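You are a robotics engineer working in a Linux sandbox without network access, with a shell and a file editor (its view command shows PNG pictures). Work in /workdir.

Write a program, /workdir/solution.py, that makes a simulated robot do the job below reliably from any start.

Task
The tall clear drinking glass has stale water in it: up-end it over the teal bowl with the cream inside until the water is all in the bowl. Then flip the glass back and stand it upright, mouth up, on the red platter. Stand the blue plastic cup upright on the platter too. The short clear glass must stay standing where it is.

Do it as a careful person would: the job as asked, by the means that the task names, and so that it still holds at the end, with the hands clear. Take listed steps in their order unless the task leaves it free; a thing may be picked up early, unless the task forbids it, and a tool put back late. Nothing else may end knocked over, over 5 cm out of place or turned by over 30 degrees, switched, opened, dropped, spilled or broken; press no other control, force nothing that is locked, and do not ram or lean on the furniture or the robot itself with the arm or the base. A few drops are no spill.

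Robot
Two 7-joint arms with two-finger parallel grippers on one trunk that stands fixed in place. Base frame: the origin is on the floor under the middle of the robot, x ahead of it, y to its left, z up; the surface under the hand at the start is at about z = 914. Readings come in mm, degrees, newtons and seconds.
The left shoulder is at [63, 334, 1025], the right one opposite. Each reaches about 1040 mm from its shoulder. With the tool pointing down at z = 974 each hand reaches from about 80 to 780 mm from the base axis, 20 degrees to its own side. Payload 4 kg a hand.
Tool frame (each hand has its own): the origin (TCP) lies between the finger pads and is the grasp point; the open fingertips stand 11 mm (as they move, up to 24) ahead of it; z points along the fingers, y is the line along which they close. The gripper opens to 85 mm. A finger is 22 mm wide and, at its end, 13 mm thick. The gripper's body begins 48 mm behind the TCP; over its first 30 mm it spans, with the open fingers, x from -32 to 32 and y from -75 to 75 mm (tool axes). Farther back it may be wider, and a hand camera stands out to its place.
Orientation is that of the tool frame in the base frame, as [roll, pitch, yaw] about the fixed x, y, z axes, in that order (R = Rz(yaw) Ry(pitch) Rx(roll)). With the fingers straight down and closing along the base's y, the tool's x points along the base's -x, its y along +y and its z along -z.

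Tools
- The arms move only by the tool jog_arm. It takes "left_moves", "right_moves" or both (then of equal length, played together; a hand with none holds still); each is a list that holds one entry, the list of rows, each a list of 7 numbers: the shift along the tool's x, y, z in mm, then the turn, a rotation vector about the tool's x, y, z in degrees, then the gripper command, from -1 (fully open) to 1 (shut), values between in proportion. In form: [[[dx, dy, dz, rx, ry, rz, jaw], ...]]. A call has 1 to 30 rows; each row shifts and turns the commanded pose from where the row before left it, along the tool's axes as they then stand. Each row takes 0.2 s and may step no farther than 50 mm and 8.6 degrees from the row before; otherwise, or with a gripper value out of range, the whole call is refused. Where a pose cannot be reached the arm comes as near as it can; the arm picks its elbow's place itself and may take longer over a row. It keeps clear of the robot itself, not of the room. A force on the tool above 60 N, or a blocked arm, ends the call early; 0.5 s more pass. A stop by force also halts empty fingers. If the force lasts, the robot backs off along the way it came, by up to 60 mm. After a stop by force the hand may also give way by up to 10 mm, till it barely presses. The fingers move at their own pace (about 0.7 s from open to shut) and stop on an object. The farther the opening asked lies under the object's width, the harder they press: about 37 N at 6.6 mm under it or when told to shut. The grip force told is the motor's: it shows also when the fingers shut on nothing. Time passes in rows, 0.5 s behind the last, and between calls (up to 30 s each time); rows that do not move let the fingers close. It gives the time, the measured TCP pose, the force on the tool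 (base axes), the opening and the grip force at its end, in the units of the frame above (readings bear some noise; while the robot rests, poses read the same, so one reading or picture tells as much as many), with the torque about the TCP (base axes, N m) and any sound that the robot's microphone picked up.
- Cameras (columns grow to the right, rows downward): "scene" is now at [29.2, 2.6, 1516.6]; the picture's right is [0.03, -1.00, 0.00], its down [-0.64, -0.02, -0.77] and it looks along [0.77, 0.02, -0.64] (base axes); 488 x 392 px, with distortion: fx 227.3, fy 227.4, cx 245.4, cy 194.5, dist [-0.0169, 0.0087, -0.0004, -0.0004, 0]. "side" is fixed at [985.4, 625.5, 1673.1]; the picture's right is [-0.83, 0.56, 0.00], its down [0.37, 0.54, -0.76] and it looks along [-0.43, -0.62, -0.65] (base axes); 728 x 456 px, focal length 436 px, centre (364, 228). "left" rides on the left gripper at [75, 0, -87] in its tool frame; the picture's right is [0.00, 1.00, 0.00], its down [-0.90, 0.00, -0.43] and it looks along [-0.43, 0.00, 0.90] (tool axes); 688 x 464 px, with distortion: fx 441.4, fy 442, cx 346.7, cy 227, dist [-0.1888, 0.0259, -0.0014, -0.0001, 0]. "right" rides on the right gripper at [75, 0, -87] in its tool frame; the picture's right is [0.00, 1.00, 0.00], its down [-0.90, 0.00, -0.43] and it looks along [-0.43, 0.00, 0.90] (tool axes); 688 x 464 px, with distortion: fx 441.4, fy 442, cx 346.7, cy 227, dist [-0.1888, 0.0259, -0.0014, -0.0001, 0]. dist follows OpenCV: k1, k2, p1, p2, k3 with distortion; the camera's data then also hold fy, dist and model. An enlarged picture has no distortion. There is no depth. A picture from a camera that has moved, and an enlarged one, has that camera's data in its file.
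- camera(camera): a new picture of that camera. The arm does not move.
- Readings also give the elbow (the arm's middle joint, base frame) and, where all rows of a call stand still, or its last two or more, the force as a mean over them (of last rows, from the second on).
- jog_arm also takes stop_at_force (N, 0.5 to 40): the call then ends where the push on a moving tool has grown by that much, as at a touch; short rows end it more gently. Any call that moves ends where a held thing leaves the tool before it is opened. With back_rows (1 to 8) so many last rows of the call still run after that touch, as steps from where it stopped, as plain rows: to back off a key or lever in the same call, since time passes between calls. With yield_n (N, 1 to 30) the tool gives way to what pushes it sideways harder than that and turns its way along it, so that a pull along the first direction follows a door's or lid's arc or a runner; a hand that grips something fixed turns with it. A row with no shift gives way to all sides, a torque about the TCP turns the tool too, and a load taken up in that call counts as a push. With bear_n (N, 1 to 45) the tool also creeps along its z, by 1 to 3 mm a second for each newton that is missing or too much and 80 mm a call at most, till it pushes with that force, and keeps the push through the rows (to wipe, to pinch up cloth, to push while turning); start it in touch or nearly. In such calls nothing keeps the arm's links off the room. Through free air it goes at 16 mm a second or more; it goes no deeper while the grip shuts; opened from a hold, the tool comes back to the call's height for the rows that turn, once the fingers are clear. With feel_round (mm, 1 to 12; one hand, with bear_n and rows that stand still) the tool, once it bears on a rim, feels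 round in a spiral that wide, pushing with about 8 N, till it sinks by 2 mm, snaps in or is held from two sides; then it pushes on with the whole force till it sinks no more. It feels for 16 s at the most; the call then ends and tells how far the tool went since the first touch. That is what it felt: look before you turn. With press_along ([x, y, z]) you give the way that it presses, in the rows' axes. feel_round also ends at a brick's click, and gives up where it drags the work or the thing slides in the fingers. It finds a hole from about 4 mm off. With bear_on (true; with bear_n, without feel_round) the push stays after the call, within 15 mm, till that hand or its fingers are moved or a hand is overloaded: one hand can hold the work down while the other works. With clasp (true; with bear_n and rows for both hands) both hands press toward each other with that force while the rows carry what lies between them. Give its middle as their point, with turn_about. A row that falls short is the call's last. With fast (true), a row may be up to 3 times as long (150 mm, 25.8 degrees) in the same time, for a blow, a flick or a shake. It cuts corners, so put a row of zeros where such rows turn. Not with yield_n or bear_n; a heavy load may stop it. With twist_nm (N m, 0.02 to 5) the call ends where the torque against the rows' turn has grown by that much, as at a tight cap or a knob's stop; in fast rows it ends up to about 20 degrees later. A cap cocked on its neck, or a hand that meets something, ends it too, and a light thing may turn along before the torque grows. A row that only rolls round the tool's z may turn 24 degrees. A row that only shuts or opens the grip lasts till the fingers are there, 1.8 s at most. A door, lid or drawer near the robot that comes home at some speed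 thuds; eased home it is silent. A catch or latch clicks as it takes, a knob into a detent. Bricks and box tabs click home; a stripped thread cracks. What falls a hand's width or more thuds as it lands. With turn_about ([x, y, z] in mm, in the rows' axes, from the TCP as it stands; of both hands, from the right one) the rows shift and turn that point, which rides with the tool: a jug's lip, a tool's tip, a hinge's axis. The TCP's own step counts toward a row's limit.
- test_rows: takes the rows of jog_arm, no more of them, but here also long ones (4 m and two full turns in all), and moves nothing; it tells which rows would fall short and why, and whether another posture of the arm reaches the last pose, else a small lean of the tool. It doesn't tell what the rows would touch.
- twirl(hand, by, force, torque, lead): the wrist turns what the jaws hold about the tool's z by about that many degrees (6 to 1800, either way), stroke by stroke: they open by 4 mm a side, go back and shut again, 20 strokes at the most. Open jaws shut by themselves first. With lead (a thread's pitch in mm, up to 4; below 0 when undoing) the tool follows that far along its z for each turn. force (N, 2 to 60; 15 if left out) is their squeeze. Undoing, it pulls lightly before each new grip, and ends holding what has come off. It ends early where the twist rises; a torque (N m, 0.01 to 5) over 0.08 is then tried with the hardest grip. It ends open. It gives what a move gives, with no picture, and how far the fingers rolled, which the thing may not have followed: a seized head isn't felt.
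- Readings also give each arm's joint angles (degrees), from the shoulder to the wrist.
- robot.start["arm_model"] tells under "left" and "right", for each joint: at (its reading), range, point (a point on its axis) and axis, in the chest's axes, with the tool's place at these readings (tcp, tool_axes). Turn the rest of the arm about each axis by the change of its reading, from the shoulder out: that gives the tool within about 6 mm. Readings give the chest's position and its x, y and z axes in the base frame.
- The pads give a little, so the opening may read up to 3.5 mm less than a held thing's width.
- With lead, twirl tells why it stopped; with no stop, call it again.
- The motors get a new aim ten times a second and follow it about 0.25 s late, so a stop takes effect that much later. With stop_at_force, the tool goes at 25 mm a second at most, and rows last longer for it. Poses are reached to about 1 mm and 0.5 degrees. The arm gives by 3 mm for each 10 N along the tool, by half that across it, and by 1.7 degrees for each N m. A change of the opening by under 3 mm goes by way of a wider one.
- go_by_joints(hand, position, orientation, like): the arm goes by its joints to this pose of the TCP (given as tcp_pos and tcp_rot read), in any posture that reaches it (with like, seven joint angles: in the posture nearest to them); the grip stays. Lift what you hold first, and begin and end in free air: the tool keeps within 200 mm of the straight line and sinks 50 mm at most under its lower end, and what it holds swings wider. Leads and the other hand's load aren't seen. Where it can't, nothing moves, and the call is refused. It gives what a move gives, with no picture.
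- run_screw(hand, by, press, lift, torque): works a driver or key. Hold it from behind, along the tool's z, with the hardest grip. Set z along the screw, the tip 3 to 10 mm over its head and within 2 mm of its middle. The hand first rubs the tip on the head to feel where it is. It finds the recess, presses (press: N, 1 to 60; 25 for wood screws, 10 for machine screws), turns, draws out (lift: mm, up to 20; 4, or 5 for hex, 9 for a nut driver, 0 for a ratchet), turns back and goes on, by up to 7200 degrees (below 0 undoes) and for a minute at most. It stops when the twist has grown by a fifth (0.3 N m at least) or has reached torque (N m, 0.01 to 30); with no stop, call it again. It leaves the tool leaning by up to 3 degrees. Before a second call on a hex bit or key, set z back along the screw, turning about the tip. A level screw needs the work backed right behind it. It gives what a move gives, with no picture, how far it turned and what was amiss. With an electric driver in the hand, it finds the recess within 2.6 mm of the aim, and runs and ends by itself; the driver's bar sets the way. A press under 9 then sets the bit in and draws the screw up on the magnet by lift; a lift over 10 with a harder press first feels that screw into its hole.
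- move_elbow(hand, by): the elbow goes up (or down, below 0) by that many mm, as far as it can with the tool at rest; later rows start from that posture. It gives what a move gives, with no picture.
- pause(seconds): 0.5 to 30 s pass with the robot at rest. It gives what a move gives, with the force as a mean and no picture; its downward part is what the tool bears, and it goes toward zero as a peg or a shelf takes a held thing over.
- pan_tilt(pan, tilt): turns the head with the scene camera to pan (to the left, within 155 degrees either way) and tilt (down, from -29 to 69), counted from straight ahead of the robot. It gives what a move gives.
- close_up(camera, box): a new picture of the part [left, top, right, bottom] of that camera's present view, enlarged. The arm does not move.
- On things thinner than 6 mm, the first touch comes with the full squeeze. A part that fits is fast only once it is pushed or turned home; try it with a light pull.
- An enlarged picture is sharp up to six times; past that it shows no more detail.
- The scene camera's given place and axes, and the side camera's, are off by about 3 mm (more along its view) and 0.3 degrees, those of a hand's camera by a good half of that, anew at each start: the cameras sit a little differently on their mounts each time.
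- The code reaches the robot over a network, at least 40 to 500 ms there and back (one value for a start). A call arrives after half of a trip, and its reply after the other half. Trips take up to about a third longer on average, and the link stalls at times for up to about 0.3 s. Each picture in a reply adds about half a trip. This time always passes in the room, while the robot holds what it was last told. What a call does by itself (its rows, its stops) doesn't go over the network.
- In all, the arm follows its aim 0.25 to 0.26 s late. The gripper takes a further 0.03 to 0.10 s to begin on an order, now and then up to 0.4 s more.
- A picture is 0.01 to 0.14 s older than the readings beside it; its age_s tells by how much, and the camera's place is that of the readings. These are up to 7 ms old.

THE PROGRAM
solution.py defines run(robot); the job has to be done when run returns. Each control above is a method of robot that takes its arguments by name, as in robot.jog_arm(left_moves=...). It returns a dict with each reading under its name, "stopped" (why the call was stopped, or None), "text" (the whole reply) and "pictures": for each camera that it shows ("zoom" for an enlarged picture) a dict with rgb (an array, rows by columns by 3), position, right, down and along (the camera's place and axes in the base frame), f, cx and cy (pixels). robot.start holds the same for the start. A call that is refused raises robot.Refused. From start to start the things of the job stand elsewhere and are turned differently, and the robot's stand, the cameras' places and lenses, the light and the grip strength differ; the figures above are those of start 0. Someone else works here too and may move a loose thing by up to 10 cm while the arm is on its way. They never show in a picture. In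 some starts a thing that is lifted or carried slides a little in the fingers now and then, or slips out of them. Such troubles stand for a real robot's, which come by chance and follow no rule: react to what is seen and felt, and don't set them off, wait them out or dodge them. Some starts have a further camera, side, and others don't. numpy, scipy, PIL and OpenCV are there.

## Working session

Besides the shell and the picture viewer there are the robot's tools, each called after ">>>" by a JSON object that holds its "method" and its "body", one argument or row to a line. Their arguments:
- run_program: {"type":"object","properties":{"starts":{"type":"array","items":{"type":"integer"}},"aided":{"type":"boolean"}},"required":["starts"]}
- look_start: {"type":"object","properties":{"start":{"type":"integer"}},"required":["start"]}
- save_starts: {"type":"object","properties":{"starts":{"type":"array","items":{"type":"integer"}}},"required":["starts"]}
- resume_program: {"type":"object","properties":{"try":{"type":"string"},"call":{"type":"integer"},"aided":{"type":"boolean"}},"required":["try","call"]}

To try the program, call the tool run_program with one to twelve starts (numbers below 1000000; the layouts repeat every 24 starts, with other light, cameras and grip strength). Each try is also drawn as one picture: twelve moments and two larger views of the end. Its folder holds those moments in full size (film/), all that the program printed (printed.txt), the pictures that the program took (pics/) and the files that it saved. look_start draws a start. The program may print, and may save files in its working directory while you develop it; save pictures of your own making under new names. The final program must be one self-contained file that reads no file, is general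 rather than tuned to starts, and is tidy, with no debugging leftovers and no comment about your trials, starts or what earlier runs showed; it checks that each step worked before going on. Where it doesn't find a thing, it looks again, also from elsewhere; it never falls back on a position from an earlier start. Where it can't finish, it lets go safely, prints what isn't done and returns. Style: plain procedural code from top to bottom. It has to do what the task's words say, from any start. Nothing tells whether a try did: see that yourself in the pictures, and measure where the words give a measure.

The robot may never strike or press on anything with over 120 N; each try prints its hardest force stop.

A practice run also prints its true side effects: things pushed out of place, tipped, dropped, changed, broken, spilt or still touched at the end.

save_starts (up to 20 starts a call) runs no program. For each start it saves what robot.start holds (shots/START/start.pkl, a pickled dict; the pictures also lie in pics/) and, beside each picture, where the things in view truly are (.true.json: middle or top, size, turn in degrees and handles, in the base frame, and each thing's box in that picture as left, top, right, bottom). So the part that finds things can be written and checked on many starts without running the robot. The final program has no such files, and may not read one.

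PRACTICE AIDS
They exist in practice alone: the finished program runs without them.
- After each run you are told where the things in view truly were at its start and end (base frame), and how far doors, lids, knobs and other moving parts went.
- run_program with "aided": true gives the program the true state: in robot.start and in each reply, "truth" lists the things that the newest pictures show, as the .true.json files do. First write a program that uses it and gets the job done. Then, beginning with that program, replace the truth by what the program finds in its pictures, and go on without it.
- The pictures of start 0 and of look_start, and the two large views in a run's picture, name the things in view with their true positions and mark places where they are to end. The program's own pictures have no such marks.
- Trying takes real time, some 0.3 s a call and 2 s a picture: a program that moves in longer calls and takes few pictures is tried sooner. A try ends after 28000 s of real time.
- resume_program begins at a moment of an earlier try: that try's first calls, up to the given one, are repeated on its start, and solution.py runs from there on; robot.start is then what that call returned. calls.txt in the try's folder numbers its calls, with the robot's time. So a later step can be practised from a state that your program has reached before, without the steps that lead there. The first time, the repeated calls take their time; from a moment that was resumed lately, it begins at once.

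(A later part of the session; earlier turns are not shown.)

>>> {"method": "run_program", "body": {
  "starts": [600,601,602,603,604,605,606,607,608,609,610,611]
}}

```text
start 600: the program ran to its end; ended at 167 s after 112 calls; force stops 0; side effects: none; picture: runs/041_start600/film.png
truly, at the start (base frame, mm): water glass middle [417.0, -134.0, 974.0], turned -135.0 degrees; soup bowl middle [586.0, -295.0, 944.0], turned 26.0 degrees; red platter middle [671.0, 149.0, 933.0], turned -127.0 degrees; plastic cup middle [534.0, -74.0, 964.0], turned -140.0 degrees; short glass middle [742.0, -191.0, 957.0], turned -135.0 degrees
truly, at the end (base frame, mm): water glass middle [683.0, 197.0, 980.0], turned -120.0 degrees; soup bowl middle [586.0, -295.0, 944.0], turned 26.0 degrees; red platter middle [671.0, 149.0, 933.0], turned -127.0 degrees; plastic cup middle [666.0, 101.0, 970.0], turned -127.0 degrees; short glass middle [742.0, -191.0, 957.0], turned -135.0 degrees
truly, parts that move: wide top drawer slides from 0 (shut) to 453 (open) mm: 0 at the start, 0 to 0 on the way, 0 at the end
Setback: stopped in row 15 (right hand): the held thing left the tool; the commanded pose is now the measured one
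Done: the water is in the bowl, and the glass and the cup stand on the platter.

start 601: the program ran to its end; ended at 156 s after 90 calls; force stops 0; side effects: none; picture: runs/041_start601/film.png
truly, at the start (base frame, mm): water glass middle [488.0, -64.0, 974.0], turned -135.0 degrees; soup bowl middle [605.0, -147.0, 944.0], turned -119.0 degrees; red platter middle [792.0, 170.0, 933.0], turned -135.0 degrees; plastic cup middle [544.0, 22.0, 964.0], turned 158.0 degrees; short glass middle [813.0, -120.0, 957.0], turned -135.0 degrees
truly, at the end (base frame, mm): water glass middle [840.0, 191.0, 980.0], turned -150.0 degrees; soup bowl middle [605.0, -147.0, 944.0], turned -118.0 degrees; red platter middle [792.0, 170.0, 933.0], turned -135.0 degrees; plastic cup middle [745.0, 156.0, 970.0], turned 143.0 degrees; short glass middle [813.0, -120.0, 957.0], turned -135.0 degrees
truly, parts that move: wide top drawer slides from 0 (shut) to 453 (open) mm: 0 at the start, 0 to 0 on the way, 0 at the end
Done: the water is in the bowl, and the glass and the cup stand on the platter.

start 602: the program ran to its end; ended at 150 s after 89 calls; force stops 0; side effects: none; picture: runs/041_start602/film.png
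truly, at the start (base frame, mm): water glass middle [453.0, -99.0, 974.0], turned -135.0 degrees; soup bowl middle [595.0, -182.0, 944.0], turned 157.0 degrees; red platter middle [779.0, 132.0, 933.0], turned -136.0 degrees; plastic cup middle [523.0, -15.0, 964.0], turned 178.0 degrees; short glass middle [778.0, -155.0, 957.0], turned -135.0 degrees
truly, at the end (base frame, mm): water glass middle [828.0, 146.0, 980.0], turned -149.0 degrees; soup bowl middle [595.0, -182.0, 944.0], turned 157.0 degrees; red platter middle [779.0, 132.0, 933.0], turned -136.0 degrees; plastic cup middle [735.0, 115.0, 970.0], turned 163.0 degrees; short glass middle [778.0, -155.0, 957.0], turned -135.0 degrees
truly, parts that move: wide top drawer slides from 0 (shut) to 453 (open) mm: 0 at the start, 0 to 0 on the way, 0 at the end
Done: the water is in the bowl, and the glass and the cup stand on the platter.

start 603: the program ran to its end; ended at 187 s after 107 calls; force stops 0; side effects: none; picture: runs/041_start603/film.png
truly, at the start (base frame, mm): water glass middle [417.0, -64.0, 974.0], turned -135.0 degrees; soup bowl middle [601.0, -209.0, 944.0], turned 156.0 degrees; red platter middle [721.0, 170.0, 933.0], turned -135.0 degrees; plastic cup middle [525.0, 39.0, 964.0], turned -110.0 degrees; short glass middle [742.0, -120.0, 957.0], turned -135.0 degrees
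truly, at the end (base frame, mm): water glass middle [769.0, 207.0, 980.0], turned -142.0 degrees; soup bowl middle [601.0, -209.0, 944.0], turned 156.0 degrees; red platter middle [721.0, 170.0, 933.0], turned -135.0 degrees; plastic cup middle [687.0, 137.0, 970.0], turned -115.0 degrees; short glass middle [742.0, -120.0, 957.0], turned -135.0 degrees
truly, parts that move: wide top drawer slides from 0 (shut) to 453 (open) mm: 0 at the start, 0 to 0 on the way, 0 at the end
Setback: stopped in row 18 (right hand): the held thing left the tool; the commanded pose is now the measured one
Done: the water is in the bowl, and the glass and the cup stand on the platter.

start 604: the program ran to its end; ended at 93 s after 44 calls; force stops 0; side effects: water glass n5 tipped; spilled 58 ml or g; water glass n5 was dropped, not set down; something was spilt; picture: runs/041_start604/film.png
truly, at the start (base frame, mm): water glass middle [417.0, -64.0, 974.0], turned -135.0 degrees; soup bowl middle [522.0, -140.0, 944.0], turned -124.0 degrees; red platter middle [704.0, 193.0, 933.0], turned 48.0 degrees; plastic cup middle [388.0, 70.0, 964.0], turned 43.0 degrees; short glass middle [742.0, -120.0, 957.0], turned -135.0 degrees
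truly, at the end (base frame, mm): water glass middle [468.0, 16.0, 944.0], turned 154.0 degrees; soup bowl middle [522.0, -140.0, 944.0], turned -124.0 degrees; red platter middle [704.0, 193.0, 933.0], turned 48.0 degrees; plastic cup middle [388.0, 70.0, 964.0], turned 43.0 degrees; short glass middle [742.0, -120.0, 957.0], turned -135.0 degrees
truly, parts that move: wide top drawer slides from 0 (shut) to 453 (open) mm: 0 at the start, 0 to 0 on the way, 0 at the end
Setback: stopped in row 19 (right hand): the held thing left the tool; the commanded pose is now the measured one
Not seen standing: glass
Not done: pour the water into the bowl; stand the glass on the platter; stand the cup on the platter

start 605: the program ran to its end; ended at 150 s after 89 calls; force stops 0; side effects: none; picture: runs/041_start605/film.png
truly, at the start (base frame, mm): water glass middle [453.0, -99.0, 974.0], turned -135.0 degrees; soup bowl middle [640.0, -237.0, 944.0], turned 90.0 degrees; red platter middle [745.0, 168.0, 933.0], turned -50.0 degrees; plastic cup middle [618.0, -41.0, 964.0], turned -45.0 degrees; short glass middle [778.0, -156.0, 957.0], turned -135.0 degrees
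truly, at the end (base frame, mm): water glass middle [755.0, 220.0, 980.0], turned -143.0 degrees; soup bowl middle [640.0, -237.0, 944.0], turned 90.0 degrees; red platter middle [745.0, 168.0, 933.0], turned -50.0 degrees; plastic cup middle [741.0, 127.0, 970.0], turned -54.0 degrees; short glass middle [778.0, -156.0, 957.0], turned -135.0 degrees
truly, parts that move: wide top drawer slides from 0 (shut) to 453 (open) mm: 0 at the start, 0 to 0 on the way, 0 at the end
Done: the water is in the bowl, and the glass and the cup stand on the platter.

start 606: the program ran to its end; ended at 144 s after 89 calls; force stops 0; side effects: none; picture: runs/041_start606/film.png
truly, at the start (base frame, mm): water glass middle [417.0, -134.0, 974.0], turned -135.0 degrees; soup bowl middle [581.0, -249.0, 944.0], turned -38.0 degrees; red platter middle [693.0, 125.0, 933.0], turned -48.0 degrees; plastic cup middle [518.0, -54.0, 964.0], turned 140.0 degrees; short glass middle [742.0, -191.0, 957.0], turned -135.0 degrees
truly, at the end (base frame, mm): water glass middle [732.0, 157.0, 980.0], turned -138.0 degrees; soup bowl middle [581.0, -249.0, 944.0], turned -38.0 degrees; red platter middle [693.0, 125.0, 933.0], turned -48.0 degrees; plastic cup middle [657.0, 95.0, 970.0], turned 153.0 degrees; short glass middle [742.0, -191.0, 957.0], turned -135.0 degrees
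truly, parts that move: wide top drawer slides from 0 (shut) to 453 (open) mm: 0 at the start, 0 to 0 on the way, 0 at the end
Done: the water is in the bowl, and the glass and the cup stand on the platter.

start 607: the program ran to its end; ended at 169 s after 89 calls; force stops 0; side effects: none; picture: runs/041_start607/film.png
truly, at the start (base frame, mm): water glass middle [453.0, -99.0, 974.0], turned -135.0 degrees; soup bowl middle [632.0, -201.0, 944.0], turned 147.0 degrees; red platter middle [757.0, 134.0, 933.0], turned -135.0 degrees; plastic cup middle [475.0, 68.0, 964.0], turned -140.0 degrees; short glass middle [778.0, -156.0, 957.0], turned -135.0 degrees
truly, at the end (base frame, mm): water glass middle [805.0, 149.0, 980.0], turned -149.0 degrees; soup bowl middle [632.0, -201.0, 944.0], turned 147.0 degrees; red platter middle [757.0, 134.0, 933.0], turned -135.0 degrees; plastic cup middle [711.0, 115.0, 970.0], turned -164.0 degrees; short glass middle [778.0, -156.0, 957.0], turned -135.0 degrees
truly, parts that move: wide top drawer slides from 0 (shut) to 453 (open) mm: 0 at the start, 0 to 0 on the way, 0 at the end
Done: the water is in the bowl, and the glass and the cup stand on the platter.

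start 608: the program ran to its end; ended at 150 s after 89 calls; force stops 0; side effects: none; picture: runs/041_start608/film.png
truly, at the start (base frame, mm): water glass middle [417.0, -134.0, 974.0], turned -135.0 degrees; soup bowl middle [611.0, -269.0, 944.0], turned -75.0 degrees; red platter middle [721.0, 99.0, 933.0], turned -135.0 degrees; plastic cup middle [544.0, -65.0, 964.0], turned -15.0 degrees; short glass middle [742.0, -191.0, 957.0], turned -135.0 degrees
truly, at the end (base frame, mm): water glass middle [748.0, 136.0, 980.0], turned -135.0 degrees; soup bowl middle [611.0, -269.0, 944.0], turned -75.0 degrees; red platter middle [721.0, 99.0, 933.0], turned -135.0 degrees; plastic cup middle [699.0, 51.0, 970.0], turned -10.0 degrees; short glass middle [742.0, -191.0, 957.0], turned -135.0 degrees
truly, parts that move: wide top drawer slides from 0 (shut) to 453 (open) mm: 0 at the start, 0 to 0 on the way, 0 at the end
Done: the water is in the bowl, and the glass and the cup stand on the platter.

start 609: the program ran to its end; ended at 156 s after 102 calls; force stops 0; side effects: none; picture: runs/041_start609/film.png
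truly, at the start (base frame, mm): water glass middle [453.0, -99.0, 974.0], turned -135.0 degrees; soup bowl middle [561.0, -208.0, 944.0], turned -121.0 degrees; red platter middle [757.0, 134.0, 933.0], turned -135.0 degrees; plastic cup middle [600.0, -28.0, 964.0], turned 38.0 degrees; short glass middle [778.0, -156.0, 957.0], turned -135.0 degrees
truly, at the end (base frame, mm): water glass middle [791.0, 158.0, 980.0], turned -150.0 degrees; soup bowl middle [561.0, -208.0, 944.0], turned -121.0 degrees; red platter middle [757.0, 134.0, 933.0], turned -135.0 degrees; plastic cup middle [719.0, 101.0, 970.0], turned 36.0 degrees; short glass middle [778.0, -156.0, 957.0], turned -135.0 degrees
truly, parts that move: wide top drawer slides from 0 (shut) to 453 (open) mm: 0 at the start, 0 to 0 on the way, 0 at the end
Setback: the cup is no longer in front of the fingers
Done: the water is in the bowl, and the glass and the cup stand on the platter.

start 610: the program ran to its end; ended at 160 s after 89 calls; force stops 0; side effects: none; picture: runs/041_start610/film.png
truly, at the start (base frame, mm): water glass middle [453.0, -99.0, 974.0], turned -135.0 degrees; soup bowl middle [621.0, -196.0, 944.0], turned 161.0 degrees; red platter middle [757.0, 134.0, 933.0], turned -135.0 degrees; plastic cup middle [549.0, 25.0, 964.0], turned 125.0 degrees; short glass middle [778.0, -155.0, 957.0], turned -135.0 degrees
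truly, at the end (base frame, mm): water glass middle [809.0, 150.0, 980.0], turned -150.0 degrees; soup bowl middle [621.0, -196.0, 944.0], turned 161.0 degrees; red platter middle [757.0, 134.0, 933.0], turned -135.0 degrees; plastic cup middle [714.0, 115.0, 970.0], turned 113.0 degrees; short glass middle [778.0, -155.0, 957.0], turned -135.0 degrees
truly, parts that move: wide top drawer slides from 0 (shut) to 453 (open) mm: 0 at the start, 0 to 0 on the way, 0 at the end
Done: the water is in the bowl, and the glass and the cup stand on the platter.

start 611: the program ran to its end; ended at 141 s after 89 calls; force stops 0; side effects: none; picture: runs/041_start611/film.png
truly, at the start (base frame, mm): water glass middle [417.0, -134.0, 974.0], turned -135.0 degrees; soup bowl middle [564.0, -240.0, 944.0], turned -117.0 degrees; red platter middle [643.0, 97.0, 933.0], turned 124.0 degrees; plastic cup middle [392.0, -17.0, 964.0], turned -101.0 degrees; short glass middle [742.0, -191.0, 957.0], turned -135.0 degrees
truly, at the end (base frame, mm): water glass middle [679.0, 134.0, 980.0], turned -136.0 degrees; soup bowl middle [564.0, -240.0, 944.0], turned -116.0 degrees; red platter middle [643.0, 97.0, 933.0], turned 124.0 degrees; plastic cup middle [603.0, 68.0, 970.0], turned -94.0 degrees; short glass middle [742.0, -191.0, 957.0], turned -135.0 degrees
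truly, parts that move: wide top drawer slides from 0 (shut) to 453 (open) mm: 0 at the start, 0 to 0 on the way, 0 at the end
Done: the water is in the bowl, and the glass and the cup stand on the platter.
```

```bash
cd /workdir; md5sum solution.py v2/solution_041.py; ls runs | tail -15; ls runs/041_start604 runs/041_start604/film runs/041_start604/pics; cat runs/041_start604/printed.txt; cut -c1-260 runs/041_start604/calls.txt
```

```text
86cd12bcb754e1124f51cc7a00e28c34  solution.py
86cd12bcb754e1124f51cc7a00e28c34  v2/solution_041.py
040_start509
040_start510
040_start511
041_start600
041_start601
041_start602
041_start603
041_start604
041_start605
041_start606
041_start607
041_start608
041_start609
041_start610
041_start611
runs/041_start604:
calls.txt
film
film.png
pics
printed.txt
solution.py

runs/041_start604/film:
00_0s.png
01_6s.png
02_14s.png
03_39s.png
04_44s.png
05_50s.png
06_55s.png
07_62s.png
08_70s.png
09_85s.png
10_91s.png
11_93s.png

runs/041_start604/pics:
000_left.json
000_left.png
000_right.json
000_right.png
000_scene.json
000_scene.png
000_side.json
000_side.png
006_zoom.json
006_zoom.png
007_zoom.json
007_zoom.png
008_zoom.json
008_zoom.png
012_zoom.json
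012_zoom.png
013_zoom.json
013_zoom.png
014_zoom.json
014_zoom.png
017_zoom.json
017_zoom.png
019_zoom.json
019_zoom.png
029_zoom.json
029_zoom.png
030_zoom.json
030_zoom.png
031_zoom.json
031_zoom.png
032_zoom.json
032_zoom.png
034_zoom.json
034_zoom.png
035_zoom.json
035_zoom.png
038_zoom.json
038_zoom.png
039_zoom.json
039_zoom.png
040_zoom.json
040_zoom.png
043_zoom.json
043_zoom.png
044_zoom.json
044_zoom.png
045_zoom.json
045_zoom.png
Setback: stopped in row 19 (right hand): the held thing left the tool; the commanded pose is now the measured one
Not seen standing: glass
Not done: pour the water into the bowl; stand the glass on the platter; stand the cup on the platter
1 6.0 s go_by_joints
2 9.1 s go_by_joints
3 13.5 s go_by_joints
4 13.8 s close_up
5 14.2 s close_up
6 14.7 s close_up
7 30.0 s test_rows
8 33.2 s jog_arm
9 33.5 s close_up
10 33.9 s close_up
11 34.4 s close_up
12 38.7 s jog_arm
13 39.0 s close_up
14 41.5 s jog_arm
15 41.8 s close_up
16 44.1 s jog_arm
17 49.4 s jog_arm
18 50.8 s jog_arm
19 51.0 s test_rows
20 54.9 s jog_arm
21 57.1 s jog_arm
22 57.4 s close_up
23 57.8 s close_up
24 58.3 s close_up
25 62.1 s close_up
26 62.5 s close_up
27 63.0 s close_up
28 70.2 s go_by_joints
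29 70.5 s close_up
30 70.9 s close_up
31 71.4 s close_up
32 78.2 s go_by_joints
33 78.5 s close_up
34 78.9 s close_up
35 79.3 s close_up
36 84.8 s jog_arm
37 85.1 s test_rows
38 86.5 s jog_arm
39 87.9 s jog_arm
40 88.2 s test_rows
41 89.6 s jog_arm
42 91.0 s jog_arm
43 91.3 s test_rows
44 92.7 s jog_arm
```

```bash
cd /workdir; cat solution.py
```

```text
"""Empty the tall glass into the bowl, then stand it and the blue cup on the platter.

The right hand does the work. The left hand and the head watch it with their cameras.
Lengths are in mm and angles in degrees, in the base frame. A pose is
[x, y, z, heading, pitch, roll]: the TCP, the way the fingers point (pitch counts
downward) and the turn about them, with the hand's camera on top at roll 0.
"""
import itertools

import cv2
import numpy as np
from scipy.spatial.transform import Rotation, Slerp

COUNTER = 914.0
TRAVEL_HEIGHT = COUNTER + 205
WORK_MIDDLE, WORK_REACH = np.array([620.0, -50.0, COUNTER]), 390.0
NUDGE_REACH = 125.0
ATTEMPTS = 12

# Radius at the foot, radius at the rim and height of each thing.
SHAPE = {
    "platter": (100.0, 165.0, 35.5),
    "bowl": (35.0, 68.5, 58.5),
    "cup": (28.5, 36.0, 100.0),
    "glass": (28.0, 32.5, 120.0),
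    "short glass": (30.0, 35.0, 85.5),
}
PLATTER_OVAL, PLATTER_FLOOR = 0.885, COUNTER + 6
LOOKS_LIKE = {"glass": "short glass", "short glass": "glass"}

# Hue, its tolerance, least saturation and least value (OpenCV's scales), and the share of the wall that shows it.
COLOUR = {
    "platter": (1, 7, 140, 70, 0.4),
    "bowl": (86, 16, 80, 16, 0.2),
    "cup": (110, 11, 105, 22, 0.8),
}

# A hold: the TCP's height over the thing's foot, how far its axis lies ahead of the TCP,
# and the hand's pitch at which it is upright. The first hold of each thing leaves most room for a slide.
HOLDS = {"glass": [{"height": 64.0, "ahead": 6.0, "pitch": 22.0}, {"height": 75.0, "ahead": 5.0, "pitch": 24.0},
                   {"height": 86.0, "ahead": 4.0, "pitch": 27.0}],
         "cup": [{"height": 77.0, "ahead": 4.0, "pitch": 32.0}, {"height": 82.0, "ahead": 4.0, "pitch": 42.0}]}
HOLD_TOLERANCE = {"height": 7.0, "ahead": 7.5, "pitch": 7.0}
LOWEST_HOLD = 24.0
OPEN, SHUT = -1.0, 1.0

# About what the opening reads when the thing is held at its foot and at its rim.
OPENING = {"glass": (52.5, 64.5), "cup": (58.0, 72.0)}

# The hand and wrist as balls [x, y, z, radius] in the tool frame.
WRIST_BACK = 309.0
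HAND = np.array(
    [(0, s * y, z, r) for s in (1, -1)
     for y, z, r in ((48, 2, 14), (52, -22, 17), (61, -42, 17), (57, -78, 18), (20, -72, 27))]
    + [(-42, 0, -100, 24), (79, 0, -97, 23), (56, 25, -157, 27), (56, -25, -157, 27)]
    + [(0, 0, z, 43) for z in (-125, -160, -195, -230, -265)] + [(0, 0, -WRIST_BACK, 65)], float)
SHOULDER, ARM_FOLDED, ARM_STRETCHED, TRUNK_ROOM = np.array([63.0, -334.0, 1025.0]), 240.0, 728.0, 270.0

# The wall cupboard and the wall lie beyond these corners, counted toward the wall, along it and upward.
WALL_AXES = Rotation.from_euler("z", -45, degrees=True).as_matrix()
KEEP_OUT = ((525.0, 60.0, COUNTER + 490), (845.0, -20.0, 0.0))

# Where the hands wait and watch, and the arms' postures there.
STATION = np.array([370.0, -320, 1190, 45, 24, 0])
PAST_CUPBOARD = np.array([300.0, -250, 1190, 45, 50, -60])
LOOKOUTS = np.array([[400.0, 350, 1215, -55, 20, 0], [500, 410, 1260, -68, 28, 0], [340, 290, 1240, -42, 24, 0]])
POSTURE = {"left": [70, -60, 58, 112, 0, 52, 53], "right": [-60, -9, 0, 123, -62, 93, 117]}


class Setback(Exception):
    """A step went wrong."""


class NoWay(Setback):
    """The next step can't be planned as things stand."""


# ---------------------------------------------------------------- poses

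def axes_of(poses):
    """Tool axes (as columns) of one pose or of an array of poses."""
    h, p, r = np.moveaxis(np.radians(np.asarray(poses, float)[..., 3:]), -1, 0)
    z = np.stack([np.cos(h) * np.cos(p), np.sin(h) * np.cos(p), -np.sin(p)], -1)
    up = np.stack([np.cos(h) * np.sin(p), np.sin(h) * np.sin(p), np.cos(p)], -1)
    x = up * np.cos(r)[..., None] + np.cross(z, up) * np.sin(r)[..., None]
    return np.stack([x, np.cross(z, x), z], -1)


def tool(job):
    """Measured TCP and tool axes of the right hand."""
    return (np.array(job["now"]["right_tcp_pos"], float),
            Rotation.from_euler("xyz", job["now"]["right_tcp_rot"], degrees=True).as_matrix())


def pose_now(job):
    """Measured pose of the right hand."""
    tcp, axes = tool(job)
    heading, pitch = np.arctan2(axes[1, 2], axes[0, 2]), -np.arcsin(axes[2, 2])
    return np.array([*tcp, *np.degrees([heading, pitch, np.arctan2(-axes[2, 1], axes[2, 0])])])


def shifted(pose, back=0.0, up=0.0):
    """The pose drawn back (level, against its heading) and raised."""
    h = np.radians(pose[3])
    return pose + [-back * np.cos(h), -back * np.sin(h), up, 0, 0, 0]


def at_height(pose, z):
    return shifted(pose, up=z - pose[2])


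def apart(a, b):
    """Level distance between places."""
    return np.linalg.norm(a[..., :2] - b[..., :2], axis=-1)


# ---------------------------------------------------------------- seeing

def project(view, points):
    """Pixel places of points, as complex numbers."""
    ray = points - view["position"]
    depth = np.maximum(ray @ view["along"], 1)
    return view["cx"] + 1j * view["cy"] + view["f"] * (ray @ view["right"] + 1j * (ray @ view["down"])) / depth


def sample(image, pixels):
    """Values of the image at these pixels, zero outside it."""
    rows = np.clip(pixels.imag + 1.5, 0, image.shape[0] + 1).astype(int)
    columns = np.clip(pixels.real + 1.5, 0, image.shape[1] + 1).astype(int)
    return np.pad(image, 1)[rows, columns]


def take_view(job, camera):
    """A sharp picture without distortion, a mask for each coloured thing, and the camera's error per mm of range."""
    whole = job["robot"].start["pictures"][camera]
    height, width = whole["rgb"].shape[:2]
    box = [0.04 * width, 0.02 * height, 0.96 * width, 0.98 * height]
    if camera == "scene":
        ring = WORK_REACH * np.exp(1j * np.radians(np.arange(0, 360, 30)))
        pixels = project(whole, WORK_MIDDLE + [(p.real, p.imag, 50) for p in ring])
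        box = np.clip([pixels.real.min(), pixels.imag.min(), pixels.real.max(), pixels.imag.max()],
                      0, [width, height] * 2)
    view = job["robot"].close_up(camera=camera, box=[int(edge) for edge in box])["pictures"]["zoom"]
    hue, saturation, value = cv2.split(cv2.cvtColor(cv2.blur(view["rgb"], (3, 3)), cv2.COLOR_RGB2HSV))
    masks = {name: (np.abs((hue.astype(int) - aim + 90) % 180 - 90) <= span) & (saturation > pale) & (value > dark)
             for name, (aim, span, pale, dark, _) in COLOUR.items()}
    return {**view, "masks": masks, "error": 0.02 if camera == "scene" else 0.011}


def edge_field(view, name, distance):
    """Edges at the scale of the thing's outline: strength up to 1, at twice the angle of their normal."""
    blur = max(0.7, SHAPE[name][1] / 34 * view["f"] / distance)
    image = cv2.GaussianBlur(16 * np.sqrt(view["rgb"].astype(np.float32)), (0, 0), blur)
    slope = (cv2.Sobel(image, -1, 1, 0) + 1j * cv2.Sobel(image, -1, 0, 1)) * (blur / 8)
    edges = (slope ** 2).mean(2) / ((np.abs(slope) ** 2).mean(2) + 4)
    if name not in COLOUR:
        edges *= cv2.GaussianBlur(view["masks"]["cup"].astype(np.float32), (0, 0), 2 * blur) < 0.1
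    return cv2.GaussianBlur(edges.real, (0, 0), blur) + 1j * cv2.GaussianBlur(edges.imag, (0, 0), blur)


def on_wall(name, feet, angles, shares, turn=0.0):
    """Points on the wall of the thing standing at each foot, by angle round it and share of its height."""
    foot, rim, height = SHAPE[name]
    oval = PLATTER_OVAL if name == "platter" else 1.0
    angles, shares = np.broadcast_arrays(angles - turn, shares)
    level = (foot + (rim - foot) * shares) * (np.cos(angles) + 1j * oval * np.sin(angles)) * np.exp(1j * turn)
    return feet[:, None] + np.stack([level.real, level.imag, height * shares], -1).astype(np.float32)


def along_edges(view, edges, lines):
    """How well each line of points lies along edges of the picture, up to 1."""
    pixels = project(view, lines)
    way = np.diff(pixels) ** 2
    return -(sample(edges, (pixels[:, 1:] + pixels[:, :-1]) / 2) * way.conj() / (np.abs(way) + 1e-6)).real.mean(1)


def along_sides(view, edges, name, feet):
    """How well the two side lines of the thing standing at each foot lie along edges of the picture, up to 1."""
    foot, rim, height = SHAPE[name]
    eye = view["position"] - feet
    facing = np.arctan2(eye[:, 1:2], eye[:, :1])
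    flank = np.arccos(np.clip((foot + (rim - foot) * eye[:, 2] / height) / np.hypot(*eye[:, :2].T), -1, 1))
    sides = [on_wall(name, feet, facing + way * flank[:, None], np.linspace(0.05, 0.9, 7)) for way in (1, -1)]
    return sum(along_edges(view, edges, side) for side in sides) / 2


def match(view, edges, name, feet):
    """How well the picture shows the thing standing upright at each foot, up to 1."""
    _, rim, height = SHAPE[name]
    round_it = np.linspace(0, 2 * np.pi, 33)
    score = np.ones(len(feet))
    if name in COLOUR:
        wall = project(view, on_wall(name, feet, round_it[:-1:2], np.tile([0.55, 0.8], 8)))
        score = np.minimum(1, sample(view["masks"][name], wall).mean(1) / COLOUR[name][4])
    likely = score > 0.3
    feet = feet[likely]
    turns = np.radians(np.arange(0, 180, 15)) if name == "platter" else [0.0]
    fit = np.max([along_edges(view, edges, on_wall(name, feet, round_it, 1.0, turn)) for turn in turns], 0)
    if height > rim:
        fit = 0.6 * fit + 0.4 * along_sides(view, edges, name, feet)
    score[likely] *= fit
    return score * likely


def feet_round(job, name, middle, reach, step):
    """A square grid of places where the thing could stand."""
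    ticks = np.arange(-reach, reach + step / 2, step)
    x, y = np.meshgrid(middle[0] + ticks, middle[1] + ticks)
    feet = np.column_stack([x.ravel(), y.ravel(), np.full(x.size, COUNTER)])
    if name in HOLDS and "platter" in job["at"]:
        feet[apart(feet, job["at"]["platter"]) < SHAPE["platter"][0] + 15, 2] = PLATTER_FLOOR
    return feet


def locate(job, name, views):
    """Where the views agree that the thing stands, and how far off that may be. None for both if it isn't seen."""
    middle, reach = (job["at"][name], NUDGE_REACH) if name in job["at"] else (WORK_MIDDLE, WORK_REACH)
    top, step = np.array([0, 0, SHAPE[name][2]]), SHAPE[name][1] / (15 if name in job["at"] else 11)
    feet = feet_round(job, name, middle, reach, step)
    sightings, support = [], np.zeros(len(feet))
    for view in views:
        distance = np.linalg.norm(middle + top - view["position"])
        edges = edge_field(view, name, distance)
        score = match(view, edges, name, feet)
        span = 2 * round(view["error"] * distance / step) + 1
        widened = cv2.dilate(score.reshape(round(len(feet) ** 0.5), -1), np.ones((span, span))).ravel()
        support += np.maximum(0.9 * widened + 0.1 * score - 0.25, 0)
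        sightings.append((view, edges, score))
    if LOOKS_LIKE.get(name) in job["at"]:
        support *= apart(feet, job["at"][LOOKS_LIKE[name]]) > 100
    best = feet[support.argmax()]
    if support.max() < 0.12 + 0.08 * len(views):
        return None, None
    places, weights = [], []
    for view, edges, score in sightings:
        score = score * (apart(feet, best) < 18 + step)
        if score.max() > 0.4:
            close = feet_round(job, name, feet[score.argmax()], step, step / 5)
            places.append(close[match(view, edges, name, close).argmax()])
            error = np.hypot(view["error"] * np.linalg.norm(places[-1] + top - view["position"]), step / 2)
            weights.append(min(1, 4 * (score.max() - 0.39)) / error ** 2)
    return (np.average(places, 0, weights), sum(weights) ** -0.5) if places else (None, None)


def measure_hold(job, name):
    """How the thing sits between the fingers and how far it is off their middle. None if it isn't seen there.

    The rim of a thing that has slid up leaves the top of the picture; that part counts as neither seen nor missing.
    The height of a hold has to suit the fingers' opening. Of like fits the one nearest to the known hold is taken,
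    and the lower a thing hangs, the less it can have tilted.
    """
    view, (tcp, axes), usual = take_view(job, "right"), tool(job), job["hold"]
    edges, height, play = edge_field(view, name, 150), SHAPE[name][2], 3.0 if job["held"] else 7.5
    heights = np.arange(LOWEST_HOLD, height + 17, 2) if job["held"] else usual["height"] + np.arange(-10, 11, 2)
    feet = np.array(list(itertools.product(np.arange(-9, 25, 1.5), np.arange(-play, play + 1, 1.5), -heights)))
    rims, floors = (on_wall(name, feet, np.linspace(0, 2 * np.pi, 25), share) for share in (1.0, 0.04))
    misfit = np.abs(np.interp(-feet[:, 2], [0, height], OPENING[name]) - job["now"]["right_opening"])
    doubt = 0.05 * np.maximum(misfit - 4, 0) + 0.0025 * np.abs(feet[:, 0] - usual["ahead"]) if job["held"] else 0
    steadiness = np.interp(-feet[:, 2] / height, [0.6, 1.0], [0.007, 0.025])
    fits = []
    for pitch in usual["pitch"] + np.arange(-15, 16, 3):
        turn = axes_of([0, 0, 0, 0, pitch, 0]) @ axes.T
        level = {**view, **{key: turn @ view[key] for key in ("right", "down", "along")},
                 "position": turn @ (view["position"] - tcp)}
        score = (0.62 * (along_edges(level, edges, rims) + 0.45 * (project(level, rims).imag < 0).mean(1))
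                 + 0.19 * (along_edges(level, edges, floors) + along_sides(level, edges, name, feet))
                 - doubt - steadiness * abs(pitch - usual["pitch"]))
        fits.append((score.max(), pitch, *feet[score.argmax()]))
    clearness, pitch, ahead, aside, depth = max(fits)
    return {"height": -depth, "ahead": ahead, "pitch": pitch, "aside": aside} if clearness > 0.36 else None


# ---------------------------------------------------------------- moving

def rows_through(job, poses, step=None, turn=None):
    """Rows from the present pose through the given ones: one for each, or short ones that ease in and out."""
    tcp, axes = tool(job)
    places = np.vstack([tcp, np.array(poses)[:, :3]])
    turns = Rotation.from_matrix([axes, *axes_of(poses)])
    if step:
        lengths = np.maximum(np.linalg.norm(np.diff(places, axis=0), axis=1) / step,
                             np.degrees((turns[:-1].inv() * turns[1:]).magnitude()) / turn) + 1e-3
        marks = np.cumsum([0, *lengths])
        count = int(np.ceil(marks[-1])) + 2
        paces = np.cumsum([0, *np.minimum(np.minimum(np.arange(1, count + 1), np.arange(count, 0, -1)), 2.5)])
        times = paces / paces[-1] * marks[-1]
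        places = np.column_stack([np.interp(times, marks, column) for column in places.T])
        turns = Slerp(marks, turns)(times)
    back = turns[:-1].inv()
    return np.column_stack([back.apply(np.diff(places, axis=0)), (back * turns[1:]).as_rotvec(degrees=True),
                            np.full(len(places) - 1, job["jaw"])])


def jog(job, rows, **options):
    """Play the rows. Gives why they were stopped, or None."""
    for part in np.array_split(rows, int(np.ceil(len(rows) / 30))):
        job["now"] = job["robot"].jog_arm(right_moves=[part.tolist()], **options)
        if job["now"]["stopped"]:
            break
< truncated lines 300-360 >
... gaps.append(np.hypot(np.maximum(off - rim, 0), np.maximum(points[..., 2] - top, 0)) - radius)
    return np.concatenate(gaps, -1).min(-1)


def filled_in(job, paths):
    """Poses at close intervals along each path, from where the hand is."""
    starts = np.concatenate([np.broadcast_to(pose_now(job), paths[:, :1].shape), paths[:, :-1]], 1)
    share = np.linspace(0.2, 1, 5)[:, None]
    return (starts[:, :, None] * (1 - share) + paths[:, :, None] * share).reshape(len(paths), -1, 6)


def choose(job, paths, merit, without=()):
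    """The best of the paths that keeps clear of everything and that the arm can follow."""
    paths = np.array(paths)
    poses = filled_in(job, paths)
    gap = clearance(job, poses, without).min(1)
    wrist = paths[..., :3] - WRIST_BACK * axes_of(paths)[..., 2]
    arm = wrist - SHOULDER
    span = np.linalg.norm(arm, axis=-1)
    bend = np.abs(paths[..., 3] - np.degrees(np.arctan2(arm[..., 1], arm[..., 0])) - 70).max(1)
    score = (merit + np.minimum(gap, 28) - np.maximum(0.03 * bend, 0.5 * bend - 18)
             - 0.2 * np.abs(span - np.clip(span, ARM_FOLDED + 30, ARM_STRETCHED - 68)).max(1))
    cramped = (span < ARM_FOLDED) | (np.hypot(wrist[..., 0], wrist[..., 1]) < TRUNK_ROOM)
    score[(gap < 5) | (cramped | (span > ARM_STRETCHED)).any(1)] = -np.inf
    for _ in range(10):
        best = score.argmax()
        if np.isinf(score[best]):
            break
        if in_reach(job, paths[best]):
            return paths[best]
        score -= 12 * (np.abs(paths[:, -1, 3] - paths[best, -1, 3]) < 10)
        score[best] = -np.inf
    raise NoWay("no clear way is in reach")


def carry_height(job):
    """TCP height at which the held thing passes over those that stand on the counter."""
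    tallest = max((SHAPE[name][2] for name, at in job["at"].items() if at[2] < COUNTER + 3), default=SHAPE["cup"][2])
    return COUNTER + tallest + 34 + job["hold"]["height"]


def grip_pose(hold, foot, heading):
    """Pose of the hand that so holds a thing standing at this foot."""
    return shifted(np.array([*foot, heading, hold["pitch"], 0]), hold["ahead"], hold["height"])


def way_out(grip):
    """The poses that lead from a grip along the fingers off the thing, and then up over everything."""
    pitch = np.radians(max(grip[4], 0))
    near = shifted(grip, 58 * np.cos(pitch), 58 * np.sin(pitch))
    return [near, at_height(near, max(TRAVEL_HEIGHT, near[2]))]


def plan_grip(job, name):
    """Poses over the thing, near it, at the grip and lifted."""
    headings = np.arange(-30, 111, 5)
    grips = [grip_pose(hold, job["at"][name], heading) for hold in HOLDS[name] for heading in headings]
    paths = [[*way_out(grip)[::-1], grip, at_height(grip, TRAVEL_HEIGHT)] for grip in grips]
    return choose(job, paths, np.repeat(-14.0 * np.arange(len(HOLDS[name])), len(headings)), without=[name])


def mouth_way(job, axes):
    """The way that the held thing's mouth faces at these tool axes."""
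    return axes @ axes_of([0, 0, 0, 0, job["hold"]["pitch"], 0])[2]


def plan_pour(job, name):
    """Poses that up-end the glass, low over the bowl and with its lip over the bowl's middle."""
    bowl, pitch, rings = job["at"][name], job["hold"]["pitch"], held_points(job)
    if not (52 < job["hold"]["height"] < SHAPE["glass"][2] - 22 and 8 < pitch < 40):
        raise NoWay("the glass has slid too far in the fingers to be up-ended")
    rolls = np.array([0, 30, 52, 70, 90, 105, 120, 135, 150, 165, 178.0])
    headings = np.arange(-15, 98, 7.5)
    paths = np.zeros((len(headings), len(rolls), 6))
    paths[..., 3] = headings[:, None]
    paths[..., 4] = np.interp(rolls, [105, 178], [pitch, 14 - pitch])
    paths[..., 5] = np.copysign(rolls, job["now"]["right_joint angles"][6])
    axes = axes_of(paths)
    mouth, along = axes @ rings[2].mean(0), mouth_way(job, axes)
    downhill = along * along[..., 2:] - [0, 0, 1]
    downhill[:, 0] = downhill[:, 1]
    downhill /= np.linalg.norm(downhill, axis=-1, keepdims=True)
    lip = mouth + SHAPE["glass"][1] * downhill * np.interp(rolls, [120, 165], [1, 0])[:, None]
    paths[..., :2] = bowl[:2] - lip[..., :2] - 14 * along[..., :2]
    paths[..., 2] = bowl[2] + SHAPE[name][2] + 21 - (axes[..., 2, :] @ rings.reshape(-1, 3).T).min(-1)
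    for _ in range(30):
        paths[..., 2] += 5 * (clearance(job, paths) < 16)
    paths[:, 0, 2] = np.maximum(paths[:, 0, 2], carry_height(job))
    fall = (paths[..., 2] + lip[..., 2])[:, 3:6].max(1) - bowl[2]
    return choose(job, paths, -0.5 * fall)


def set_down_paths(job, spots):
    """For each spot and heading: poses over the spot, on it, drawn back from it and up again.

    A thing that has turned or slid up in the fingers may lean a little, so that the wrist stays up. It rights itself.
    """
    steep = np.interp(job["hold"]["height"], [LOWEST_HOLD, 52], [31, 20])
    hold = {**job["hold"], "pitch": np.clip(steep, job["hold"]["pitch"], job["hold"]["pitch"] + 15)}
    grips = [grip_pose(hold, spot, heading) for spot in spots for heading in np.arange(-15, 98, 7.5)]
    return [[at_height(grip, carry_height(job)), grip, *way_out(grip)] for grip in grips]


def plan_on_platter(job, name):
    """Way to a spot on the platter's flat floor: the glass away from the cup's side, the cup opposite the glass."""
    ring = 50 * np.exp(1j * np.radians(np.arange(0, 360, 20)))
    spots = np.array([[*job["at"][name][:2], PLATTER_FLOOR]]) + [(p.real, p.imag, 0) for p in ring]
    other = "cup" if job["held"] == "glass" else "glass"
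    room = apart(spots, job["at"].get(other, STATION))
    paths = set_down_paths(job, spots)
    return choose(job, paths, np.repeat(0.4 * room, len(paths) // len(spots)))


def plan_put_back(job):
    """Way to the place where the held thing stood, or to a free one near it, away from the counter's edge."""
    steps = np.array(list(itertools.product((0, 45, 90), (-45, 0, 45), (0,)))) @ WALL_AXES.T
    paths = set_down_paths(job, job["came from"] + steps)
    return choose(job, paths, np.repeat(-0.2 * np.linalg.norm(steps, axis=1), len(paths) // len(steps)))


# ---------------------------------------------------------------- the job's steps

def look(job, needed):
    """Bring the things' places up to date. Search all over, and from elsewhere, for needed ones that don't show.

    Gives the needed ones that weren't found.
    """
    for attempt in range(len(LOOKOUTS) + 1):
        if attempt > 1:
            job["lookout"] = (job["lookout"] + 1) % len(LOOKOUTS)
            swing(job, "left", LOOKOUTS[job["lookout"]], POSTURE["left"])
        views = [take_view(job, camera) for camera in ("scene", "left", "right")[:2 if job["held"] else 3]]
        for name in SHAPE:
            place, error = locate(job, name, views) if name != job["held"] else (None, None)
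            if place is None:
                if name in needed:
                    job["at"].pop(name, None)
            elif name not in job["at"] or error < 4 or apart(place, job["at"][name]) > 1.5 * error:
                job["at"][name] = place
        missing = [name for name in needed if name not in job["at"]]
        if not missing:
            break
    return missing


def stayed(job, *names):
    """Look again. Gives whether these things are still where they were."""
    before = {name: job["at"][name] for name in names}
    missing = look(job, names)
    if missing:
        raise Setback(f"the {missing[0]} is out of sight")
    return all(apart(job["at"][name], at) < 11 + SHAPE[name][1] / 30 for name, at in before.items())


def check_hold(job):
    """See how the held thing sits in the fingers now; if unclear, go by their opening. Gives whether it slid."""
    name, old = job["held"], job["hold"]
    if not is_gripping(job):
        raise Setback(f"the {name} has slipped out")
    felt = np.interp(job["now"]["right_opening"], OPENING[name], [8, SHAPE[name][2] + 8])
    seen = measure_hold(job, name) or {**old, "height": max(felt, LOWEST_HOLD)}
    job["hold"] = {key: seen[key] if abs(seen[key] - old[key]) > limit else old[key]
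                   for key, limit in HOLD_TOLERANCE.items()}
    return job["hold"] != old


def come_over(job, plan, *names):
    """Go to the first pose of a plan about these things, and plan anew until the plan still fits there."""
    for _ in range(4):
        path = plan(job, *names)
        move(job, path[:1])
        slid = job["held"] and check_hold(job)
        if stayed(job, *names) and not slid and clearance(job, filled_in(job, path[None]), names).min() > 2:
            return path
    raise Setback("things keep shifting")


def pick_up(job, name):
    """Grip the thing from the side and lift it."""
    heading, pitch = come_over(job, plan_grip, name)[0, 3:5]
    job["hold"] = hold = next(hold for hold in HOLDS[name] if hold["pitch"] == pitch)
    move(job, way_out(grip_pose(hold, job["at"][name], heading))[:1])
    place, _ = locate(job, name, [take_view(job, "right")])
    if place is None or apart(place, job["at"][name]) > 8:
        raise Setback(f"the {name} is no longer in front of the fingers")
    grip = grip_pose(hold, place, heading)
    move(job, [way_out(grip)[0], grip], step=12)
    seen = measure_hold(job, name)
    if seen is None or abs(seen["aside"]) > 7 or abs(seen["ahead"] - hold["ahead"]) > 11:
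        raise Setback(f"the {name} is not between the fingers")
    set_jaw(job, SHUT)
    if not is_gripping(job):
        set_jaw(job, OPEN)
        raise Setback(f"the fingers missed the {name}")
    del job["at"][name]
    job["held"], job["came from"], job["taken along"] = name, place, heading
    move(job, [at_height(grip, carry_height(job))], step=8)
    check_hold(job)


def pour(job):
    """Up-end the glass over the bowl, let it drain, see that it hangs mouth down and turn it back."""
    path = come_over(job, plan_pour, "bowl")
    move(job, path[1:3])
    if check_hold(job) or not stayed(job, "bowl"):
        raise Setback("the glass or the bowl shifted before the pour")
    move(job, path[3:7], turn=2.2)
    move(job, path[7:])
    job["now"] = job["robot"].pause(seconds=3)
    height = job["hold"]["height"]
    check_hold(job)
    job["poured"] = bool(mouth_way(job, tool(job)[1])[2] < -0.8)
    move(job, [shifted(pose, up=15 + abs(job["hold"]["height"] - height)) for pose in path[::-1]], turn=6.5)
    check_hold(job)
    if not job["poured"]:
        raise Setback("the glass did not come to hang mouth down")
    if not stayed(job, "bowl"):
        print("The bowl was moved during the pour, so some water may have missed it.")


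def set_down(job, plan, *onto):
    """Lower the held thing by this plan until it stands, let go, draw back and see that it stays up."""
    name, grip = job["held"], come_over(job, plan, *onto)[1]
    move(job, [shifted(grip, up=42)], step=15)
    if not stayed(job, *onto):
        raise Setback(f"the place for the {name} has been moved")
    touched = jog(job, rows_through(job, [shifted(grip, up=-24)], 3, 5), stop_at_force=4)
    if not (touched and is_gripping(job)) or pose_now(job)[2] > grip[2] + 14:
        raise Setback(f"the {name} found no footing")
    set_jaw(job, OPEN)
    job["held"], job["at"][name] = None, shifted(grip, -job["hold"]["ahead"], -job["hold"]["height"])[:3]
    move(job, way_out(pose_now(job)), step=14)
    if not stayed(job, name):
        raise Setback(f"the {name} is not where it was put down")


def put_back(job):
    """Stand whatever the hand holds back on the counter."""
    if job["held"]:
        set_down(job, plan_put_back)


def let_go(job):
    """Last resort: lower whatever the hand still holds by touch alone, the way it was taken, and open."""
    if job["held"]:
        grip = grip_pose(job["hold"], job["came from"], job["taken along"])
        move(job, [at_height(grip, carry_height(job))])
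        if jog(job, rows_through(job, [at_height(grip, COUNTER)], 4, 5), stop_at_force=4):
            set_jaw(job, OPEN)


def regroup(job):
    """Take the right hand up, upright and back to its station, with whatever it still holds."""
    if not is_gripping(job):
        job["held"] = None
    pose = pose_now(job)
    if pose[4] > 70:
        swing(job, "left", LOOKOUTS[0], POSTURE["left"])
        swing(job, "right", PAST_CUPBOARD, job["now"]["right_joint angles"])
        swing(job, "right", STATION, POSTURE["right"])
        return
    if job["jaw"] == OPEN and pose[2] < TRAVEL_HEIGHT - 20:
        pose = way_out(pose)[0]
    height = max(pose[2], carry_height(job) if job["held"] else TRAVEL_HEIGHT)
    pitch = job["hold"]["pitch"] if job["held"] else STATION[4]
    up = at_height(pose, height)
    upright, home = np.array([*up[:4], pitch, 0]), np.array([*STATION[:4], pitch, 0])
    move(job, [pose, up, (up + upright) / 2, upright])
    if in_reach(job, [at_height(home, height), home]):
        move(job, [at_height(home, height), home])
    elif not job["held"]:
        swing(job, "right", home, POSTURE["right"])
    if not job["held"] and job["jaw"] == SHUT:
        set_jaw(job, OPEN)


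def left_to_do(job):
    """The things that don't yet stand on the platter as they should, in the order of the task."""
    placed = [name for name in HOLDS if name in job["at"] and "platter" in job["at"]
              and apart(job["at"][name], job["at"]["platter"]) < 85]
    return [name for name in HOLDS if name not in placed or (name == "glass" and not job["poured"])]


def errand(job, name):
    """Bring the thing to the platter, the glass by way of the bowl. Put it back for a new grip if this one won't do."""
    if not job["held"]:
        pick_up(job, name)
    try:
        if not job["poured"]:
            pour(job)
        set_down(job, plan_on_platter, "platter")
    except NoWay:
        put_back(job)
        raise


def run(robot):
    job = {"robot": robot, "now": robot.start, "at": {}, "held": None, "hold": None, "came from": None,
           "taken along": None, "jaw": OPEN, "lookout": 0, "poured": False}
    for _ in range(ATTEMPTS):
        try:
            regroup(job)
            missing = look(job, [name for name in SHAPE if name != job["held"]])
            if missing:
                print("Not seen standing:", ", ".join(missing))
            if set(missing) - {"short glass"}:
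                break
            if not left_to_do(job):
                print("Done: the water is in the bowl, and the glass and the cup stand on the platter.")
                return
            errand(job, job["held"] or left_to_do(job)[0])
        except (Setback, robot.Refused) as trouble:
            print("Setback:", trouble)
    for step in (regroup, put_back, regroup, let_go, regroup):
        try:
            step(job)
        except (Setback, robot.Refused) as trouble:
            print("Setback:", trouble)
    undone = ["pour the water into the bowl"] * (not job["poured"])
    undone += [f"stand the {name} on the platter" for name in left_to_do(job)]
    print("Not done:", "; ".join(undone) or "the last look at the result")
```

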